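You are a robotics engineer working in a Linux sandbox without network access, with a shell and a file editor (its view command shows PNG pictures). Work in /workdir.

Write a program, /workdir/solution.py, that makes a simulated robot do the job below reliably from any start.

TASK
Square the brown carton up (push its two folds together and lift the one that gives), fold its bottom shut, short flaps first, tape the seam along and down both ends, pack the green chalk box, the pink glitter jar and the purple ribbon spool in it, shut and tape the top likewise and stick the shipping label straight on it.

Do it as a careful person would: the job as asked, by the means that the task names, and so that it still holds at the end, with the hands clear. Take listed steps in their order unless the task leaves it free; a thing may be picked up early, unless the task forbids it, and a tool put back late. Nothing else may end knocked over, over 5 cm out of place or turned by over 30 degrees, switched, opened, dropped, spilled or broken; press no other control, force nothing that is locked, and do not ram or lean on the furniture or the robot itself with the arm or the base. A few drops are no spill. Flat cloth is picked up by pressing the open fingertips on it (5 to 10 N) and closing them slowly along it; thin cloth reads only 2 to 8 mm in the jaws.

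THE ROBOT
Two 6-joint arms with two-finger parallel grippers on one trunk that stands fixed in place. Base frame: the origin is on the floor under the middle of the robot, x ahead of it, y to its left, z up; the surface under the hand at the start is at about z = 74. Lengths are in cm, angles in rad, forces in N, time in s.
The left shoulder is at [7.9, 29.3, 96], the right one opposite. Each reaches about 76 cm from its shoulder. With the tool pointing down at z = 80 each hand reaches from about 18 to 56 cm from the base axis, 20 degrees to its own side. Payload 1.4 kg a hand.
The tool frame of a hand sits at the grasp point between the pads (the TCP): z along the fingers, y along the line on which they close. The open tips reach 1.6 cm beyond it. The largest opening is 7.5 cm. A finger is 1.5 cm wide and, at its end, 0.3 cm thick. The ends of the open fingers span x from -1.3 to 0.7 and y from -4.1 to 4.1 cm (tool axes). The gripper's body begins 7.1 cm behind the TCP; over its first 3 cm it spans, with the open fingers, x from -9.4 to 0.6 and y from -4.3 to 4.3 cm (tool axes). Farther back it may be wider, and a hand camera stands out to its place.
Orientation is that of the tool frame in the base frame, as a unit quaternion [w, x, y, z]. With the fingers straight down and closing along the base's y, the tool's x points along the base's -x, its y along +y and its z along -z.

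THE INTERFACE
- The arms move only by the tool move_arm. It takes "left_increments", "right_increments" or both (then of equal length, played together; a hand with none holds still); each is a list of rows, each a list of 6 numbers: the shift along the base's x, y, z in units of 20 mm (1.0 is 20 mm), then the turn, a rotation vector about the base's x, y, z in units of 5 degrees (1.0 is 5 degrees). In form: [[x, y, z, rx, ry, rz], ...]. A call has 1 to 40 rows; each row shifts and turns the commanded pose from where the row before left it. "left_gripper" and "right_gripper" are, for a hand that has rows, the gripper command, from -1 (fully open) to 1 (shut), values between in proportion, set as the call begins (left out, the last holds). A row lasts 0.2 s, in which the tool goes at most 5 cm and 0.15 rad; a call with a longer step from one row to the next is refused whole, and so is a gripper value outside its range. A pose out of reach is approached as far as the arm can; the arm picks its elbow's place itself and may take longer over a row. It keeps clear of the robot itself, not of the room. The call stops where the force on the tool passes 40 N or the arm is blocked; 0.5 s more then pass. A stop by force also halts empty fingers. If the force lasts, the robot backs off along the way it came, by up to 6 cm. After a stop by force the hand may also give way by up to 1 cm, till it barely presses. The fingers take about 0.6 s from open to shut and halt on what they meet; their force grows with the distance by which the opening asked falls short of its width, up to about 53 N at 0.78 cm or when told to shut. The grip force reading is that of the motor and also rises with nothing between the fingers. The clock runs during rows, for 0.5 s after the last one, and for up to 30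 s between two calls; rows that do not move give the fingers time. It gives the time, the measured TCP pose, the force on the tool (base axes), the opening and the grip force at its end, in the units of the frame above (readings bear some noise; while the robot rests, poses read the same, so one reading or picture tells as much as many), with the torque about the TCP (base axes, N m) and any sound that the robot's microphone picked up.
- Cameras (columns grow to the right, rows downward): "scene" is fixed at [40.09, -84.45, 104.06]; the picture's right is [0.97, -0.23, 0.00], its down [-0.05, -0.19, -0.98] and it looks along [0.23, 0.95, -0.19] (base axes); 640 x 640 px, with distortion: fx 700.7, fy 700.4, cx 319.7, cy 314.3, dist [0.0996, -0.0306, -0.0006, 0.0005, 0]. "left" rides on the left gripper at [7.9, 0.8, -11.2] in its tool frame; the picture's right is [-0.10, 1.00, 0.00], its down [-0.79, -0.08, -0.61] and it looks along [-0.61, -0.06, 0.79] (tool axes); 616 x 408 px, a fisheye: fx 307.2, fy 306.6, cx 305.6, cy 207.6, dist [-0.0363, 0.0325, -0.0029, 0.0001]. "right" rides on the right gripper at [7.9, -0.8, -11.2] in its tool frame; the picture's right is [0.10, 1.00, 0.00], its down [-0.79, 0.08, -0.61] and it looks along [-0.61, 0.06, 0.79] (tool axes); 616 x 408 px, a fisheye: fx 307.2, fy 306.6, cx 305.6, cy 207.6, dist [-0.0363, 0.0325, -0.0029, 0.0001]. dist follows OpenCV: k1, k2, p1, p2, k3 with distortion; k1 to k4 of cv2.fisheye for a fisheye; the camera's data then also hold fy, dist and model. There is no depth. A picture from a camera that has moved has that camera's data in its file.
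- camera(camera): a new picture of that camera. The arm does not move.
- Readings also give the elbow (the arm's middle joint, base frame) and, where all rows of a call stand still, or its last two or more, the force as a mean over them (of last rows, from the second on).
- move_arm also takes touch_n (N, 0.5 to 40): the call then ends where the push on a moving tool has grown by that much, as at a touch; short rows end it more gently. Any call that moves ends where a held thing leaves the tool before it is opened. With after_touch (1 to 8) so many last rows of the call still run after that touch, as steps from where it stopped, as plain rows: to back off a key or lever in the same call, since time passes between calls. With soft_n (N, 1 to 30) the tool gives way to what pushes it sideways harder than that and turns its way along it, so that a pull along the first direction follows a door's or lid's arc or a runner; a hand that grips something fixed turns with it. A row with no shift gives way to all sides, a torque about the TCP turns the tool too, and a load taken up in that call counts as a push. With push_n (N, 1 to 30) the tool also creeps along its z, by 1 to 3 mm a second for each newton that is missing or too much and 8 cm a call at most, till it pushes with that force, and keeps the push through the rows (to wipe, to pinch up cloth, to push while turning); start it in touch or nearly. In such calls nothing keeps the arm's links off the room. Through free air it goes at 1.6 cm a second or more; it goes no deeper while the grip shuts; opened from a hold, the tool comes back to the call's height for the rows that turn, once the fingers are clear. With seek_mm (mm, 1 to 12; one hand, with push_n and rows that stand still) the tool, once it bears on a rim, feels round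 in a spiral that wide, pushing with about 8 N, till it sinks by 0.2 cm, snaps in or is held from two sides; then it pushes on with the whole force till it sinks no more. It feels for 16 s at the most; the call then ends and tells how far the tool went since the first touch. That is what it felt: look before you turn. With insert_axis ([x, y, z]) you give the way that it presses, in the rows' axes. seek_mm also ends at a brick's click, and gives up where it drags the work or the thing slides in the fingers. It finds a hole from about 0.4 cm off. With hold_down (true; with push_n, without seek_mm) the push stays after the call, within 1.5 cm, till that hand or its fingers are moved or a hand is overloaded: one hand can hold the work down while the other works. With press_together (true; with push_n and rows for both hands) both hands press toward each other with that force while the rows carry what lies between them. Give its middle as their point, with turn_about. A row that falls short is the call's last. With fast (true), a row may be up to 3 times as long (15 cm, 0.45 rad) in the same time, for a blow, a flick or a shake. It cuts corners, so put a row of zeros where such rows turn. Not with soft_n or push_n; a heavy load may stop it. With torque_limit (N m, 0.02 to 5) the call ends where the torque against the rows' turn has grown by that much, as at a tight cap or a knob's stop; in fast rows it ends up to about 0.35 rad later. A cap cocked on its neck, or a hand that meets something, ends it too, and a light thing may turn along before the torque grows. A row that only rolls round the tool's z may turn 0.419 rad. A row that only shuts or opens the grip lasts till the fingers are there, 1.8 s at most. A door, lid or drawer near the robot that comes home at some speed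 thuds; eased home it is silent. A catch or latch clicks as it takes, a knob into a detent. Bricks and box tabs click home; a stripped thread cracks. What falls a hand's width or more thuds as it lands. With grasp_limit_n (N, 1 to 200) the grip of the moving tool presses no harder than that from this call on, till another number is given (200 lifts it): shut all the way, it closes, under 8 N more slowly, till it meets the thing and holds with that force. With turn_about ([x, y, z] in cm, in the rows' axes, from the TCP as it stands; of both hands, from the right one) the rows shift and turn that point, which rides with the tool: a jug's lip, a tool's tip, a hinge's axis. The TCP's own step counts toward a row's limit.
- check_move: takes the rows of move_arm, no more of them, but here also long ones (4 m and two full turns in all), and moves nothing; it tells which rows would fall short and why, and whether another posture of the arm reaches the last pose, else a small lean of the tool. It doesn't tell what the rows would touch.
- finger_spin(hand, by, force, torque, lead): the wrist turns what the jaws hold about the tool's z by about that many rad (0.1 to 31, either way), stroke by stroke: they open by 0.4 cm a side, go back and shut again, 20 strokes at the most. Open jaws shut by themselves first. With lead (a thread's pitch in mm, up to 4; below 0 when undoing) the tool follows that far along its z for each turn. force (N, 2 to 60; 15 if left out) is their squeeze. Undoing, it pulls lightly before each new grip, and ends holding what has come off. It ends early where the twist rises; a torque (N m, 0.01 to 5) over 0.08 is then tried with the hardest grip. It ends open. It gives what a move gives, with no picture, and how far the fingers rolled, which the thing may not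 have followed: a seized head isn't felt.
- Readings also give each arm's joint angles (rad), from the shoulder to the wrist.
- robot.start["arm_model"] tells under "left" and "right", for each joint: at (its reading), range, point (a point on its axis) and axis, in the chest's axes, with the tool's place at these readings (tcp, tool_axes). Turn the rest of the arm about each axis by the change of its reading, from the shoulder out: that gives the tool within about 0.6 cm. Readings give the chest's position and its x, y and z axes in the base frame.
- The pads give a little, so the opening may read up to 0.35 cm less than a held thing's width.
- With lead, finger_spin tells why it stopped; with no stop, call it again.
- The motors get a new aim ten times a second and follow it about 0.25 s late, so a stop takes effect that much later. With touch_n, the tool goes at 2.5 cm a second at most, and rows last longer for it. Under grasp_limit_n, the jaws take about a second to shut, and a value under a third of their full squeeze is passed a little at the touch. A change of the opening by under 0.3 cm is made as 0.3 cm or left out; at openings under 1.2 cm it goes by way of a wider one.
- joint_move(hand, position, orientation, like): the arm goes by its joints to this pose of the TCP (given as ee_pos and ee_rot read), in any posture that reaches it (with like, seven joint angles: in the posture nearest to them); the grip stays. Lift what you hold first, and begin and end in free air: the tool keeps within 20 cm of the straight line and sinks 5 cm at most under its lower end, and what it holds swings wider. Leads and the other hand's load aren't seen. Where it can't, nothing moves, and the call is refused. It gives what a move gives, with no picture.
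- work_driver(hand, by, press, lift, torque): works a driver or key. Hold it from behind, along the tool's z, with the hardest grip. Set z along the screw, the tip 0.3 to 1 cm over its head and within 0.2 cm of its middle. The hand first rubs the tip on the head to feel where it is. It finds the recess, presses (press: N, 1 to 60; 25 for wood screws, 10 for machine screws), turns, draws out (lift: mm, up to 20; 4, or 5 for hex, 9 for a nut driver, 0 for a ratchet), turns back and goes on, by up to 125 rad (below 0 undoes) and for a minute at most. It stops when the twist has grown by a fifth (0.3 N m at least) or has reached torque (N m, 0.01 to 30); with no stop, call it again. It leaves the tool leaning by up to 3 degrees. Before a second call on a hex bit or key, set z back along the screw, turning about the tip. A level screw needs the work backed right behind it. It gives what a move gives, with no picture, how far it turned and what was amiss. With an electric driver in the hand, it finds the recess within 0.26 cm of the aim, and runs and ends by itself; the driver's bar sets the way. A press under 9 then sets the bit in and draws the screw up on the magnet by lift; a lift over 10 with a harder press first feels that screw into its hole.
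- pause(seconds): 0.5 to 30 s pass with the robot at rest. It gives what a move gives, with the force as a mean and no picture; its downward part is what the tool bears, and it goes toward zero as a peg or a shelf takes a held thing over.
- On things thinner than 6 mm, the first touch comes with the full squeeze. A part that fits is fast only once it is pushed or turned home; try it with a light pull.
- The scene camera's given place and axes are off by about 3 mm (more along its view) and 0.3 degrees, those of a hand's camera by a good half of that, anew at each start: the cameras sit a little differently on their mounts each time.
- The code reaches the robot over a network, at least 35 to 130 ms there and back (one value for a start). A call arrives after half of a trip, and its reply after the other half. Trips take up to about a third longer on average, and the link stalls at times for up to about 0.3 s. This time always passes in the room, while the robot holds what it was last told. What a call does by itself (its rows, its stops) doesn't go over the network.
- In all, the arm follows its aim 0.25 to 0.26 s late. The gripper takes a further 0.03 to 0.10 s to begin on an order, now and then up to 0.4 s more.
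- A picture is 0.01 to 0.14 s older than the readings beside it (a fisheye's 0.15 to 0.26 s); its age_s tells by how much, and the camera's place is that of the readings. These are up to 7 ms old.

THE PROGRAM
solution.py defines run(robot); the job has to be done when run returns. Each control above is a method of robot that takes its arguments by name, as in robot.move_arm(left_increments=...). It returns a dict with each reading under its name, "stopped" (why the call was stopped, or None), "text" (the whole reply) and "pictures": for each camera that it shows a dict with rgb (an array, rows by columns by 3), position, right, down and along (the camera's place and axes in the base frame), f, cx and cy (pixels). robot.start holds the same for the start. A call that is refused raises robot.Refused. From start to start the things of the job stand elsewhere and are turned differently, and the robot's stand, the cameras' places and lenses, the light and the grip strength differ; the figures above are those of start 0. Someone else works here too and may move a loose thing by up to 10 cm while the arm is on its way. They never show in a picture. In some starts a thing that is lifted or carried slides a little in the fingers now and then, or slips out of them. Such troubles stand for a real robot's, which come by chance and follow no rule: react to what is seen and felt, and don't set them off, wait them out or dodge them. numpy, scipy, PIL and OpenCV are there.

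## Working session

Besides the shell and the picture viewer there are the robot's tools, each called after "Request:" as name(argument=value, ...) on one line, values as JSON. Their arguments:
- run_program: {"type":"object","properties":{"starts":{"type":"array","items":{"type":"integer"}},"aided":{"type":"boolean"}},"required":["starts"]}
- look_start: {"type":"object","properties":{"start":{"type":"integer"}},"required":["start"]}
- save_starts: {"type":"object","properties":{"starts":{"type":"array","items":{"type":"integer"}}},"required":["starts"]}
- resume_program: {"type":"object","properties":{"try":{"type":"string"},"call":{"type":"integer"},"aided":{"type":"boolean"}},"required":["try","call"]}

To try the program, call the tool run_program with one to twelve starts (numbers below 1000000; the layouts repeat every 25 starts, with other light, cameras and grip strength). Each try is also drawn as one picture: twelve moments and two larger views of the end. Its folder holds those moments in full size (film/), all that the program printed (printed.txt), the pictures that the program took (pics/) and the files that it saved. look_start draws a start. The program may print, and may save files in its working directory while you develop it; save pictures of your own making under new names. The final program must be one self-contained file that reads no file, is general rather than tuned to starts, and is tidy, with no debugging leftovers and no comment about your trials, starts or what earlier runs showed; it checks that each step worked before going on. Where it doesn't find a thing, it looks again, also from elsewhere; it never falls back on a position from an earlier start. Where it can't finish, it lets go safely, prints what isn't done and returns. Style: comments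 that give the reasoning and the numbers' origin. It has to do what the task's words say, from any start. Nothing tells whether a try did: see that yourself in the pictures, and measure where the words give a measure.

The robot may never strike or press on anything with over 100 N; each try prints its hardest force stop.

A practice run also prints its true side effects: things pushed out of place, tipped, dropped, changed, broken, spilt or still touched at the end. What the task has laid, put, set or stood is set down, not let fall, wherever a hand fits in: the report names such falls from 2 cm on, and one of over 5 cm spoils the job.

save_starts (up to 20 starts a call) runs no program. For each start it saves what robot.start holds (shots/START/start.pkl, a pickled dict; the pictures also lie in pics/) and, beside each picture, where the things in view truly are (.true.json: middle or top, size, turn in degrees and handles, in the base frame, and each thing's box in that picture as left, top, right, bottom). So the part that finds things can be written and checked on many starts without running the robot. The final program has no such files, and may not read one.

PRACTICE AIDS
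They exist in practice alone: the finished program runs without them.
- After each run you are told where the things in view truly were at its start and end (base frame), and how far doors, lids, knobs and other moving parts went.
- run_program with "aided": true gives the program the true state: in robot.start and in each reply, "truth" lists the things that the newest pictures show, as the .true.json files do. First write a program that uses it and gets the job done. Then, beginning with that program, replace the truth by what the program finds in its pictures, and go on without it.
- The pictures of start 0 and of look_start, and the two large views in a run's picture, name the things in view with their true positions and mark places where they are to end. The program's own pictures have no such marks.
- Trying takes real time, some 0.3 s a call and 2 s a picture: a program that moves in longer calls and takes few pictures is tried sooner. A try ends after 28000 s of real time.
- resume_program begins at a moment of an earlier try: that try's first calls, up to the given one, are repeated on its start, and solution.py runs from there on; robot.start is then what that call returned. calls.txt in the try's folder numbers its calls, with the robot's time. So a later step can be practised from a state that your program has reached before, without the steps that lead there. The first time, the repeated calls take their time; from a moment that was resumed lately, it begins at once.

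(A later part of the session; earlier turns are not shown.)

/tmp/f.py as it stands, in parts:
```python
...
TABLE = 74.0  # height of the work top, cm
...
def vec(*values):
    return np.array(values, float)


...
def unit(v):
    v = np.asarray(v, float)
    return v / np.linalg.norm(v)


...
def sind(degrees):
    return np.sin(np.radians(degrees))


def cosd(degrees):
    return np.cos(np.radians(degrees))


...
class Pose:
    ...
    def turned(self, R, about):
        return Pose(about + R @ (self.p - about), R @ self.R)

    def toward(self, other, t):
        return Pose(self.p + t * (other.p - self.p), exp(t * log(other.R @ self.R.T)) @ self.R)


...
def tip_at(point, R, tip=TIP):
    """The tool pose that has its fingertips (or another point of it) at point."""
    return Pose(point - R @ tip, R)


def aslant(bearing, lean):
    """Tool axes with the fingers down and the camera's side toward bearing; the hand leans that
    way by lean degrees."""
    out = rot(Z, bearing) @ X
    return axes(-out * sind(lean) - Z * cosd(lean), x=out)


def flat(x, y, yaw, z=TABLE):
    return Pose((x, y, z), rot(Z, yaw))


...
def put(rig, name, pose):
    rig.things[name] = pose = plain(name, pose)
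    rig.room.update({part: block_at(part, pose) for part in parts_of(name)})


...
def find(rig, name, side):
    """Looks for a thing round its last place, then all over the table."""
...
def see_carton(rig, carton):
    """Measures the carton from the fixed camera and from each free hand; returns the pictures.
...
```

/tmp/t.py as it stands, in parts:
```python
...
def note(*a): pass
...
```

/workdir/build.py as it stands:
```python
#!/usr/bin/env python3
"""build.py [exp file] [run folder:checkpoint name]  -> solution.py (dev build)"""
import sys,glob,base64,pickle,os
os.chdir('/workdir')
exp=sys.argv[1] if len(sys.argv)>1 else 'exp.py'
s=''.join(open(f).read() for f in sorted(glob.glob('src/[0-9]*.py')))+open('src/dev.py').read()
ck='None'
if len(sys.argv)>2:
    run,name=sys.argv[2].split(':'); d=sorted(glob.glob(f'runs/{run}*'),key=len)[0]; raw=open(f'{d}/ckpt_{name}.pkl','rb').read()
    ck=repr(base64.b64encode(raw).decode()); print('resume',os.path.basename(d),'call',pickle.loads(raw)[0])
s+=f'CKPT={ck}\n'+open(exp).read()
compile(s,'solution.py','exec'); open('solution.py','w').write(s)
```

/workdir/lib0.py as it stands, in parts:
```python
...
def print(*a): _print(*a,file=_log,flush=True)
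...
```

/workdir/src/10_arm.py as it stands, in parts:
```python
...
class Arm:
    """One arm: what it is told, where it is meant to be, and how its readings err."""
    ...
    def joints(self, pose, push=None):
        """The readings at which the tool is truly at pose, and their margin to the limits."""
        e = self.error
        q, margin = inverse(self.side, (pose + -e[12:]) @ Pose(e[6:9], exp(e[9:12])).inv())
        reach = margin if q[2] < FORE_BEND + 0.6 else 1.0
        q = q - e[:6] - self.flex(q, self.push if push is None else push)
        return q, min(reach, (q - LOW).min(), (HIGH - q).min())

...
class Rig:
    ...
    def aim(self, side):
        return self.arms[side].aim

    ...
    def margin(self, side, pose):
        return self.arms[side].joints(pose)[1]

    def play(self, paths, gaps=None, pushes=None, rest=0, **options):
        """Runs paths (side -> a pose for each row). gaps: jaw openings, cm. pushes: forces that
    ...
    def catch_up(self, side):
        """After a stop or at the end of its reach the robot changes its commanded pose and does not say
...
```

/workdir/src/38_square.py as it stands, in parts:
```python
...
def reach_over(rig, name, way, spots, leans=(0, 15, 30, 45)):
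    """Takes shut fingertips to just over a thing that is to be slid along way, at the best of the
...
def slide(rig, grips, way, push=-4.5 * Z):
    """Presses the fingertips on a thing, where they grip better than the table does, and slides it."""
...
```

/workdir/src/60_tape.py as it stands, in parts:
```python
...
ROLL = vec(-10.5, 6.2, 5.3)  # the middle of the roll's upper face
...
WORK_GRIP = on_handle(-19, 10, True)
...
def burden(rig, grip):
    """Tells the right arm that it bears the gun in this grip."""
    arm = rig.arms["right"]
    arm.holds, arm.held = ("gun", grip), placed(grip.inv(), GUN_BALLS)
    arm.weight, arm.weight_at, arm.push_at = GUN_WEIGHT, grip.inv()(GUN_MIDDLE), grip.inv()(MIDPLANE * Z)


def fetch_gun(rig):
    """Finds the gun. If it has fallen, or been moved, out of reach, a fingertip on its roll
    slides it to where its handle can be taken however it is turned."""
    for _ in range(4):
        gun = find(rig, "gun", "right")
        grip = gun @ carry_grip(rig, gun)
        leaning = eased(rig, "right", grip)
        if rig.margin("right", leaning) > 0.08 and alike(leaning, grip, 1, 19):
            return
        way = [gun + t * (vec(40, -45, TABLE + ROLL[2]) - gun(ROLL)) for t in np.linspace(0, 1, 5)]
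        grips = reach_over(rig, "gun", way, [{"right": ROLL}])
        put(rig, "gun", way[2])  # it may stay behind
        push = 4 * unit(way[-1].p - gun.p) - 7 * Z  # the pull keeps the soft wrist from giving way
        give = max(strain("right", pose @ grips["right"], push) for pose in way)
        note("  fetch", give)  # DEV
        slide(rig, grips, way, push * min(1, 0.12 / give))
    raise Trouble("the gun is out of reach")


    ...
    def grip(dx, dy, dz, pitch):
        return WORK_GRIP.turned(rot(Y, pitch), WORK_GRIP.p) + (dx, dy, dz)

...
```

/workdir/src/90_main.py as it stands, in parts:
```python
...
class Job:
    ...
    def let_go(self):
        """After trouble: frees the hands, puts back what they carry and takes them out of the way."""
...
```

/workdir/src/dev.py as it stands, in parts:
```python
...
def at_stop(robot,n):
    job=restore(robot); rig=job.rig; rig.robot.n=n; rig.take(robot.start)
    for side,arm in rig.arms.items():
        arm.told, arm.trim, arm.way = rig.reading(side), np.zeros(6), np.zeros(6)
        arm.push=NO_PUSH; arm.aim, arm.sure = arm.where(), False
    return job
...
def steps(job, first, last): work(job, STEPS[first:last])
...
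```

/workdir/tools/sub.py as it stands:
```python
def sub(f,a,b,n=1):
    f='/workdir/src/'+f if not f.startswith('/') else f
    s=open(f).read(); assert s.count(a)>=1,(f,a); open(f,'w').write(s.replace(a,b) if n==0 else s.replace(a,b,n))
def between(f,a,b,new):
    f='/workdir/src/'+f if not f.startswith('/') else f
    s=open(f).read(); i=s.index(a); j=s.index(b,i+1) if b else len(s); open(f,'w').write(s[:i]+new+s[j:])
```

```bash
cd /workdir && python3 - <<'E'
exec(open('/workdir/tools/sub.py').read())
sub('60_tape.py','''    """Finds the gun. If it has fallen, or been moved, out of reach, a fingertip on its roll
    slides it to where its handle can be taken however it is turned."""''','''    """Finds the gun. If it has fallen, or been moved, out of reach, it is drawn to where its handle can
    be taken however it is turned. Fingertips may skate on the roll, so they are set down a little
    apart behind its hub (2.8 cm wide, 0.5 cm high), which stops them."""''')
sub('60_tape.py','''        grips = reach_over(rig, "gun", way, [{"right": ROLL}])
        put(rig, "gun", way[2])  # it may stay behind
        push = 4 * unit(way[-1].p - gun.p) - 7 * Z  # the pull keeps the soft wrist from giving way
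''','''        toward = unit(way[-1].p - gun.p)
        # Leaning 50 degrees, the hand reaches 69 cm from its turret, and its camera still clears the gun.
        behind = np.clip(69 - np.linalg.norm(gun(ROLL)[:2] - (6, -30)), 0, 3.8)
        grips = reach_over(rig, "gun", way, [{"right": ROLL - behind * toward @ gun.R}], leans=(0, 15, 30, 45, 50))
        rig.grip("right", 1.5)
        put(rig, "gun", way[2])  # it may stay behind
        push = 4 * toward - 6 * Z  # the pull keeps the soft wrist from giving way
''')
sub('60_tape.py','min(1, 0.12 / give)','min(1, 0.105 / give)')
E
ls -d runs/*_start*/ckpt_9.pkl | awk -F'[_/]' '{s=$3; sub("start","",s); if (s%25==17) print}' | sort -t/ -k2 -n | tail -3
cat > exp.py <<'E'
def experiment(robot):
    job=at_stop(robot,503); rig=job.rig
    burden(rig,WORK_GRIP); rig.room.pop('gun',None)
    job.let_go(); see_carton(rig,job.carton)
    fetch_gun(rig)
    note('TRUE',rig.robot.ever.get('blue tape gun'))
    steps(job,9,12)
E
sed -n 39,60p src/60_tape.py
```

```text
runs/109_start167/ckpt_9.pkl
runs/127_start167/ckpt_9.pkl
runs/143_start242/ckpt_9.pkl
def fetch_gun(rig):
    """Finds the gun. If it has fallen, or been moved, out of reach, it is drawn to where its handle can
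    be taken however it is turned. Fingertips may skate on the roll, so they are set down a little
    apart behind its hub (2.8 cm wide, 0.5 cm high), which stops them."""
    for _ in range(4):
        gun = find(rig, "gun", "right")
        grip = gun @ carry_grip(rig, gun)
        leaning = eased(rig, "right", grip)
        if rig.margin("right", leaning) > 0.08 and alike(leaning, grip, 1, 19):
            return
        way = [gun + t * (vec(40, -45, TABLE + ROLL[2]) - gun(ROLL)) for t in np.linspace(0, 1, 5)]
        toward = unit(way[-1].p - gun.p)
        # Leaning 50 degrees, the hand reaches 69 cm from its turret, and its camera still clears the gun.
        behind = np.clip(69 - np.linalg.norm(gun(ROLL)[:2] - (6, -30)), 0, 3.8)
        grips = reach_over(rig, "gun", way, [{"right": ROLL - behind * toward @ gun.R}], leans=(0, 15, 30, 45, 50))
        rig.grip("right", 1.5)
        put(rig, "gun", way[2])  # it may stay behind
        push = 4 * toward - 6 * Z  # the pull keeps the soft wrist from giving way
        give = max(strain("right", pose @ grips["right"], push) for pose in way)
        note("  fetch", give)  # DEV
        slide(rig, grips, way, push * min(1, 0.105 / give))
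    raise Trouble("the gun is out of reach")
```

```bash
cd /workdir && ./build.py exp.py 143_start242:9 && cat > /tmp/h.py <<'E'
exec(open('/workdir/tools/dev.py').read())
arm=Arm('right'); rng=np.random.default_rng(0)
def best(gun,spot,way,leans):
    opts=[]
    for lean,b in product(leans,range(0,360,30)):
        g=tip_at(spot,aslant(b,lean)); m=10*min(arm.joints(p@g)[1] for p in way[::2]); opts.append((min(1.2,m)-lean/100,m,lean))
    return max(opts)
for r in (56,60,62,64,65,66,67,68,69):
    old=[];new=[];L=[]
    for az in range(-60,11,10):
        for k in range(3):
            gun=flat(0,0,rng.uniform(0,360)); gun=gun+(vec(6+r*cosd(az),-30+r*sind(az),TABLE+ROLL[2])-gun(ROLL))
            way=[gun + t * (vec(40, -45, TABLE + ROLL[2]) - gun(ROLL)) for t in np.linspace(0, 1, 5)]; toward=unit(way[-1].p-gun.p)
            old.append(best(gun,ROLL,way,(0,15,30,45))[1])
            b=best(gun,ROLL-np.clip(69-r,0,3.8)*toward@gun.R,way,(0,15,30,45,50)); new.append(b[1]); L.append(b[2])
    print(r,'old min %.2f new min %.2f'%(min(old),min(new)),sorted(set(L)))
E
python3 /tmp/h.py
```

```text
resume 143_start242 call 485
56 old min 8.04 new min 2.13 [30]
60 old min 1.80 new min 6.63 [45]
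62 old min 5.41 new min 2.21 [45]
64 old min 5.27 new min 1.24 [45, 50]
65 old min 4.95 new min 1.10 [50]
66 old min 1.99 new min 0.91 [50]
67 old min 1.00 new min 0.95 [50]
68 old min -0.01 new min 0.84 [50]
69 old min -0.96 new min 0.87 [50]
```

Request:
resume_program(try="146_start267", call=503, aided=true)

```text
start 267: the program ran to its end; ended at 1346 s after 159 calls; force stops 0; side effects: none; picture: runs/157_start267/film.png
truly, at the start (base frame, cm): green chalk box middle [34.8, 24.7, 75.2], turned -21.0 degrees; brown carton inside top [53.9, -8.9, 81.3], turned -169.0 degrees; pink glitter jar middle [50.2, 23.0, 75.8], turned -36.0 degrees; purple ribbon spool middle [46.3, 6.7, 75.4], turned -54.0 degrees; shipping label middle [58.8, 17.5, 81.5], turned -90.0 degrees; brown carton right bottom flap middle [36.5, -8.3, 74.4], turned to -0.0 degrees (shut 90.0, open 0.0); brown carton back bottom flap middle [39.4, -7.3, 75.1], turned to 0.0 degrees (shut 90.0, open 0.0); brown carton right wall middle [38.0, -16.4, 74.4], turned to 2.0 degrees (shut 90.0, open 0.0); brown carton back wall middle [40.9, -15.8, 75.1], turned to 178.0 degrees (shut 90.0, open 0.0); brown carton right top flap middle [39.5, -24.5, 74.4], turned to -0.0 degrees (shut 90.0, open 0.0); brown carton back top flap middle [42.5, -24.3, 75.1], turned to 0.0 degrees (shut 90.0, open 0.0); brown carton front bottom flap middle [53.1, -4.8, 74.2], turned to 0.0 degrees (shut 90.0, open 0.0); brown carton left bottom flap middle [56.1, -4.6, 74.8], turned to 0.0 degrees (shut 90.0, open 0.0); brown carton left wall middle [57.7, -12.7, 74.8], turned to 2.0 degrees (shut 90.0, open 0.0); brown carton front top flap middle [56.3, -21.7, 74.2], turned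 to 0.0 degrees (shut 90.0, open 0.0); brown carton left top flap middle [59.2, -20.8, 74.8], turned to 0.0 degrees (shut 90.0, open 0.0)
truly, at the end (base frame, cm): brown carton middle [55.9, -9.5, 79.2], turned -43.0 degrees; shipping label middle [48.8, -15.9, 84.5], turned -134.0 degrees; blue tape gun middle [52.1, -49.9, 76.9], turned 10.0 degrees; brown carton back wall middle [46.0, -20.0, 79.2], turned to 90.2 degrees (shut 90.0, open 0.0); brown carton back top flap middle [48.5, -17.4, 84.3], turned to 90.1 degrees (shut 90.0, open 0.0)
truly, parts that move: brown carton right bottom flap turns from 90 (shut) to 0 (open) degrees: -0 at the start, -0 to -0 on the way, -0 at the end; brown carton back bottom flap turns from 90 (shut) to 0 (open) degrees: 0 at the start, 0 to 90 on the way, 90 at the end; brown carton right wall turns from 90 (shut) to 0 (open) degrees: 2 at the start, 2 to 89.9 on the way, 89.8 at the end; brown carton back wall turns from 90 (shut) to 0 (open) degrees: 178 at the start, 90.1 to 178 on the way, 90.2 at the end; brown carton right top flap turns from 90 (shut) to 0 (open) degrees: -0 at the start, -0 to 90 on the way, 89.8 at the end; brown carton back top flap turns from 90 (shut) to 0 (open) degrees: 0 at the start, 0 to 90.3 on the way, 90.1 at the end; brown carton front bottom flap turns from 90 (shut) to 0 (open) degrees: 0 at the start, 0 to 90 on the way, 90 at the end; brown carton left bottom flap turns from 90 (shut) to 0 (open) degrees: 0 at the start, 0 to 0 on the way, 0 at the end
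The carton is packed, taped and labelled.
```

```bash
cd /workdir && cut -c1-200 runs/157_start267/log.txt | head -50; cat runs/157_start267/printed.txt
```

```text
  catch up 505 right False [0.2 0.3 2.8] [-2.4  3.   5.3]
    gun centre off -1.3 -0.0 0.4 yaw 11.0 tilt 1
      err 1.6 -0.2 yaw 2.0
      err 1.5 -0.2 yaw 2.0
  catch up 515 left False [-0.1  0.   0.7] [-0.7 -0.7 -0.3]
  #520 SEE 51.0 -13.6 135.6 S sh -0 (90 90 40 45) q 0.94 | err -0.0 0.8 -0.1 1 wall 89.9 B -,-,-,90 T 87,86,42,41
  sees gun [ 55.2 -70.3  11.4] 0.72 2
TRUE {'name': 'blue tape gun', 'centre': [40.0, -68.2, 76.9], 'size': [30.7, 12.5, 5.8], 'yaw': 10.0, 'tilt': 0, 'foot_top_z': [74.0, 79.8], 'handles': [[31.1, -71.6, 76.9]]}
  sees gun [ 55.2 -70.3  11.5] 0.73 2
  hover 531 gun [ 0.7  0.5 -0.9] 0.71
      err 1.4 -0.0 yaw 0.6
  hover 537 gun [-0.1 -0.  -0. ] 0.72
      err 1.2 -0.0 yaw 0.5
#538 gun r tip 36.7 -69.8 75.0 lag 0.1 0.0 0.1 (0 0 0) F (1 -1 2) g 2.18
    gun centre off -1.5 -0.0 -0.0 yaw 10.0 tilt 1
  grip [0.3 0.  0.7 2.7] 90 0.54
  confirm [-0.4 -0.2  0.8] 0.95 0.94
#546 down 28 l tip 47.1 -9.9 85.2 lag 0.3 -0.4 0.3 (0 -1 0) F (-2 1 16) g 3.96
  #546  box 50.5 -14.2 79.2 yaw 137 z (0 0 10) wall 89.9 B -,-,-,90 T 90,90,90,90
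#547 -12.4 -4.1 -10.0 0.0 0.0 at -12.2 0.3 -5.0 box -0.0 0.8  B -,-,-,90 T 9
    gun centre off -1.0 -0.1 1.0 yaw 110.0 tilt 94
#551 -11.5 -4.1 -10.0 0.0 0.0 at -11.5 0.1 -4.4 box -0.0 0.8  B -,-,-,90 T 9
#552 -11.5 -4.1 -10.0 5.0 0.0 at -11.6 0.1 -4.3 box -0.0 0.8 rip B -,-,-,90 T 9
#553 -11.5 -1.4 -10.0 5.0 0.0 at -11.6 0.0 -1.9 box -0.0 0.8 rip B -,-,-,90 T 9
#554 -11.5 -0.8 -10.0 2.8 0.0 at -11.3 -0.0 -1.4 box -0.0 0.8  B -,-,-,90 T 9
#555 -11.5 -0.4 -10.0 2.8 0.0 at -10.8 -0.1 -0.5 box -0.0 0.8  B -,-,-,90 T 9
#556 -11.5 0.0 -10.0 2.8 0.0 at -10.2 0.2 -0.0 box -0.0 0.8  B -,-,-,90 T 9
#557 -11.5 0.4 -10.0 2.8 0.0 at -9.2 0.5 0.3 box -0.0 0.8  B -,-,-,90 T 9
#558 -11.1 0.8 -10.0 2.8 0.0 at -7.5 0.5 0.5 box -0.0 0.8  B -,-,-,90 T 9
#559 -7.1 1.2 -10.0 0.3 5.5 at -6.7 0.4 0.5 box -0.0 0.8 rip B -,-,-,90 T 9
#560 -4.0 1.2 -10.0 0.3 5.5 at -4.4 0.1 0.6 box -0.0 0.8 rip B -,-,-,90 T 9
#566 2.0 1.2 20.0 0.3 5.5 at 2.2 0.5 0.8 box -0.0 0.8 rip, rip, rip, rip B -,-,-,90 T 9
#567 8.5 1.2 55.0 0.3 5.5 at 8.3 0.5 1.0 box -0.0 0.8 rip, rip, rip, rip B -,-,-,90 T 9
#568 9.2 1.2 55.0 0.3 4.5 at 9.0 0.5 0.9 box -0.0 0.8  B -,-,-,90 T 9
#569 9.7 1.2 55.0 0.3 4.5 at 10.7 0.4 -0.2 box -0.0 0.8  B -,-,-,90 T 9
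#570 11.5 -1.5 55.0 -3.0 0.5 at 10.9 1.0 -2.0 box -0.0 0.8  B -,-,-,90 T 9
#571 11.5 -1.6 55.0 -5.0 0.0 at 10.9 0.9 -1.9 box -0.0 0.8 rip B -,-,-,90 T 9
#572 11.5 -4.1 55.0 -5.0 0.0 at 11.0 0.5 -3.6 box -0.0 0.8 rip B -,-,-,90 T 9
#573 11.5 -4.1 27.0 -3.5 0.0 at 11.9 -0.0 -3.9 box -0.0 0.8 snap B -,-,-,90 T 9
#574 11.5 -4.1 27.0 0.0 0.0 at 12.1 -0.0 -3.9 box -0.0 0.8  B -,-,-,90 T 9
#575 14.5 -4.1 27.0 0.0 0.0 at 14.6 0.3 -4.1 box -0.0 0.8  B -,-,-,90 T 9
    gun centre off -1.1 -0.1 0.6 yaw 11.0 tilt 2
      err 1.3 -0.3 yaw 1.0
      err 1.3 -0.3 yaw 1.0
  #589 SEE 50.5 -13.6 137.0 S sh -2 (90 90 90 90) q 0.95 | err -0.4 0.5 -0.1 -0 wall 89.8 B -,-,-,90 T 90,90,90,90
  tape 1.0
  tape 1.0
  tape None
CKPT 10 589 1211.6
===== 10 stick the label on
The carton is packed, taped and labelled.
```

```bash
cd /workdir && cat > exp.py <<'E'
def experiment(robot):
    job=at_stop(robot,503); rig=job.rig
    burden(rig,WORK_GRIP); rig.room.pop('gun',None)
    rig.play({'right':[rig.aim('right')]*3}); rig.catch_up('right')
    for yaw in range(125,30,-5):
        place=flat(0,0,yaw); place=place+(vec(46,-50,TABLE+ROLL[2])-place(ROLL))
        if rig.margin('right',place@WORK_GRIP)>0.15: break
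    note('lay at',yaw); put(rig,'gun',place); rig.room.pop('gun',None)
    job.let_go(); see_carton(rig,job.carton)
    def out(goal):
        gun = find(rig, "gun", "right")
        way = [gun + t * (vec(*goal, TABLE + ROLL[2]) - gun(ROLL)) for t in np.linspace(0, 1, 5)]
        toward=unit(way[-1].p-gun.p)
        grips = reach_over(rig, "gun", way, [{"right": ROLL-3*toward@gun.R+0.5*Z}])
        rig.grip('right',1.5); put(rig,'gun',way[-1]); slide(rig,grips,way,2.5*toward-4.9*Z)
    for goal in ((56,-54),(66,-57)): out(goal)
    gun=find(rig,'gun','right'); note('ROLL r',np.linalg.norm(gun(ROLL)[:2]-(6,-30)),rig.robot.ever.get('blue tape gun'))
    fetch_gun(rig)
    note('TRUE',rig.robot.ever.get('blue tape gun'))
    for goal in ((52,-60),(58,-66)): out(goal)
    gun=find(rig,'gun','right'); note('ROLL r',np.linalg.norm(gun(ROLL)[:2]-(6,-30)),rig.robot.ever.get('blue tape gun'))
    fetch_gun(rig)
    note('TRUE',rig.robot.ever.get('blue tape gun'))
    steps(job,9,12)
E
./build.py exp.py 143_start242:9
```

```text
resume 143_start242 call 485
```

Request:
resume_program(try="146_start267", call=503, aided=true)

```text
start 267: the program ran to its end; ended at 1530 s after 270 calls; force stops 0; side effects: none; picture: runs/158_start267/film.png
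truly, at the start (base frame, cm): green chalk box middle [34.8, 24.7, 75.2], turned -21.0 degrees; brown carton inside top [53.9, -8.9, 81.3], turned -169.0 degrees; pink glitter jar middle [50.2, 23.0, 75.8], turned -36.0 degrees; purple ribbon spool middle [46.3, 6.7, 75.4], turned -54.0 degrees; shipping label middle [58.8, 17.5, 81.5], turned -90.0 degrees; brown carton right bottom flap middle [36.5, -8.3, 74.4], turned to -0.0 degrees (shut 90.0, open 0.0); brown carton back bottom flap middle [39.4, -7.3, 75.1], turned to 0.0 degrees (shut 90.0, open 0.0); brown carton right wall middle [38.0, -16.4, 74.4], turned to 2.0 degrees (shut 90.0, open 0.0); brown carton back wall middle [40.9, -15.8, 75.1], turned to 178.0 degrees (shut 90.0, open 0.0); brown carton right top flap middle [39.5, -24.5, 74.4], turned to -0.0 degrees (shut 90.0, open 0.0); brown carton back top flap middle [42.5, -24.3, 75.1], turned to 0.0 degrees (shut 90.0, open 0.0); brown carton front bottom flap middle [53.1, -4.8, 74.2], turned to 0.0 degrees (shut 90.0, open 0.0); brown carton left bottom flap middle [56.1, -4.6, 74.8], turned to 0.0 degrees (shut 90.0, open 0.0); brown carton left wall middle [57.7, -12.7, 74.8], turned to 2.0 degrees (shut 90.0, open 0.0); brown carton front top flap middle [56.3, -21.7, 74.2], turned to 0.0 degrees (shut 90.0, open 0.0); brown carton left top flap middle [59.2, -20.8, 74.8], turned to 0.0 degrees (shut 90.0, open 0.0)
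truly, at the end (base frame, cm): brown carton middle [55.8, -9.6, 79.2], turned -43.0 degrees; shipping label middle [49.0, -15.7, 84.5], turned -135.0 degrees; blue tape gun middle [52.1, -50.1, 76.9], turned 11.0 degrees; brown carton back wall middle [46.0, -20.1, 79.2], turned to 90.1 degrees (shut 90.0, open 0.0); brown carton back top flap middle [48.5, -17.4, 84.3], turned to 90.2 degrees (shut 90.0, open 0.0)
truly, parts that move: brown carton right bottom flap turns from 90 (shut) to 0 (open) degrees: -0 at the start, -0 to -0 on the way, -0 at the end; brown carton back bottom flap turns from 90 (shut) to 0 (open) degrees: 0 at the start, 0 to 90 on the way, 90 at the end; brown carton right wall turns from 90 (shut) to 0 (open) degrees: 2 at the start, 2 to 89.9 on the way, 89.9 at the end; brown carton back wall turns from 90 (shut) to 0 (open) degrees: 178 at the start, 90.1 to 178 on the way, 90.1 at the end; brown carton right top flap turns from 90 (shut) to 0 (open) degrees: -0 at the start, -0 to 90.1 on the way, 89.9 at the end; brown carton back top flap turns from 90 (shut) to 0 (open) degrees: 0 at the start, 0 to 90.3 on the way, 90.2 at the end; brown carton front bottom flap turns from 90 (shut) to 0 (open) degrees: 0 at the start, 0 to 0 on the way, 0 at the end; brown carton left bottom flap turns from 90 (shut) to 0 (open) degrees: 0 at the start, 0 to 0 on the way, 0 at the end
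The carton is packed, taped and labelled.
```

```bash
cd /workdir && grep -v "^#\|err \|hover" runs/158_start267/log.txt | cut -c1-130 | head -50; cat runs/158_start267/printed.txt
```

```text
  catch up 504 right False [0.5 0.1 1.4] [-0.6 -3.1  0.5]
lay at 65
  catch up 507 right True [-0.1 -0.1  2.1] [-2.3 -0.1  2.4]
    gun centre off -0.9 0.5 0.5 yaw 64.0 tilt 1
  catch up 517 left False [-0.1  0.1  0.7] [-0.4 -0.9 -0.3]
  sees gun [ 55.9 -44.7  63.4] 0.71 2
  reach over ['right'] 0.76 ['-11.1 9.1 5.8']
  sees gun [ 67.2 -54.8  32.1] 0.73 2
  reach over ['right'] 0.45 ['-12.7 8.2 5.8']
  sees gun [ 68.5 -55.6  31.5] 0.74 2
ROLL r 56.49 {'name': 'blue tape gun', 'centre': [53.7, -59.9, 76.9], 'size': [30.7, 12.5, 5.8], 'yaw': 31.0, 'tilt': 0, 'foot_top
  sees gun [ 68.8 -55.8  31.1] 0.37 2
  sees gun [ 68.8 -55.7  31.3] 0.73 3
TRUE {'name': 'blue tape gun', 'centre': [53.7, -59.9, 76.9], 'size': [30.7, 12.5, 5.8], 'yaw': 31.0, 'tilt': 0, 'foot_top_z': [74
  sees gun [ 68.5 -56.   30.1] 0.76 2
  reach over ['right'] 0.69 ['-7.6 6.9 5.8']
  sees gun [ 64.8 -60.1  33.4] 0.73 2
  reach over ['right'] 0.61 ['-11.1 9.1 5.8']
  sees gun [ 70.5 -65.3  34.5] 0.73 2
ROLL r 63.61 {'name': 'blue tape gun', 'centre': [55.7, -69.8, 76.9], 'size': [30.7, 12.5, 5.8], 'yaw': 34.0, 'tilt': 0, 'foot_top
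  sees gun [ 70.6 -65.4  34.7] 0.72 2
  reach over ['right'] 0.49 ['-10.1 2.4 5.3']
  fetch 0.17
  ERR 600 right [-0.009, -0.001, 0.049, 0.134] move
  sees gun [ 52.9 -43.9  38.6] 0.79 2
TRUE {'name': 'blue tape gun', 'centre': [38.5, -49.9, 76.9], 'size': [30.7, 12.5, 5.8], 'yaw': 38.0, 'tilt': 0, 'foot_top_z': [74
  sees gun [ 53.1 -44.1  37.8] 0.52 2
    gun centre off -0.5 0.2 0.1 yaw 38.0 tilt 0
    gun centre off -0.8 0.1 0.1 yaw 11.0 tilt 0
  sees gun [ 55.9 -69.2  11.2] 0.78 2
  sees gun [ 55.9 -69.1  11.3] 0.79 2
    gun centre off -1.2 -0.0 0.5 yaw 11.0 tilt 1
  grip [0.1 0.  0.2 3.2] 87 0.55
  confirm [-0.4 -0.   1.7] 0.94 0.94
  #654  box 50.5 -14.2 79.2 yaw 137 z (0 0 10) wall 89.9 B -,-,-,90 T 90,90,90,90
    gun centre off -1.1 -0.1 1.0 yaw 113.0 tilt 94
    gun centre off -0.6 -0.1 -0.4 yaw 11.0 tilt 11
  tape 1.0
  tape 1.0
  tape None
CKPT 10 699 1393.0
===== 10 stick the label on
  sees feeder [57.4 18.6  0.2] 0.69 2
  #711 label 0.9 -0.5 7.9 yaw -0.17 0 [81.5, 82.3]
  confirm [-0.2 -0.2  0.6] 0.94 0.92
  label seen 0.99 -1.31 1.22 0.93
  #719 label -0.5 3.7 4.6 yaw -0.46 26 [87.1, 91.2]
  confirm [-0.1 -0.3 -1.6] 0.92 0.91
  #722 label 0.3 2.4 0.5 yaw -1.46 3 [84.5, 85.7]
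  #740 label 0.4 2.3 -0.1 yaw -1.46 0 [84.5, 84.5]
The carton is packed, taped and labelled.
```

```bash
cd /workdir && ./final.py && cp solution.py final_159.py && diff final_148.py solution.py
```

```text
undefined set()
unused set()
attrs never read set()
2851 lines; 0 over 120
1452c1452
< def reach_over(rig, name, way, spots):
---
> def reach_over(rig, name, way, spots, leans=(0, 15, 30, 45)):
1459c1459
<         for lean, bearing in product((0, 15, 30, 45), range(0, 360, 30)):
---
>         for lean, bearing in product(leans, range(0, 360, 30)):
1964,1965c1964,1966
<     """Finds the gun. If it has fallen, or been moved, out of reach, a fingertip on its roll
<     slides it to where its handle can be taken however it is turned."""
---
>     """Finds the gun. If it has fallen, or been moved, out of reach, it is drawn to where its handle can
>     be taken however it is turned. Fingertips may skate on the roll, so they are set down a little
>     apart behind its hub (2.8 cm wide, 0.5 cm high), which stops them."""
1973c1974,1978
<         grips = reach_over(rig, "gun", way, [{"right": ROLL}])
---
>         toward = unit(way[-1].p - gun.p)
>         # Leaning 50 degrees, the hand reaches 69 cm from its turret, and its camera still clears the gun.
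>         behind = np.clip(69 - np.linalg.norm(gun(ROLL)[:2] - (6, -30)), 0, 3.8)
>         grips = reach_over(rig, "gun", way, [{"right": ROLL - behind * toward @ gun.R}], leans=(0, 15, 30, 45, 50))
>         rig.grip("right", 1.5)
1975c1980
<         push = 4 * unit(way[-1].p - gun.p) - 7 * Z  # the pull keeps the soft wrist from giving way
---
>         push = 4 * toward - 6 * Z  # the pull keeps the soft wrist from giving way
1977c1982
<         slide(rig, grips, way, push * min(1, 0.12 / give))
---
>         slide(rig, grips, way, push * min(1, 0.105 / give))
```

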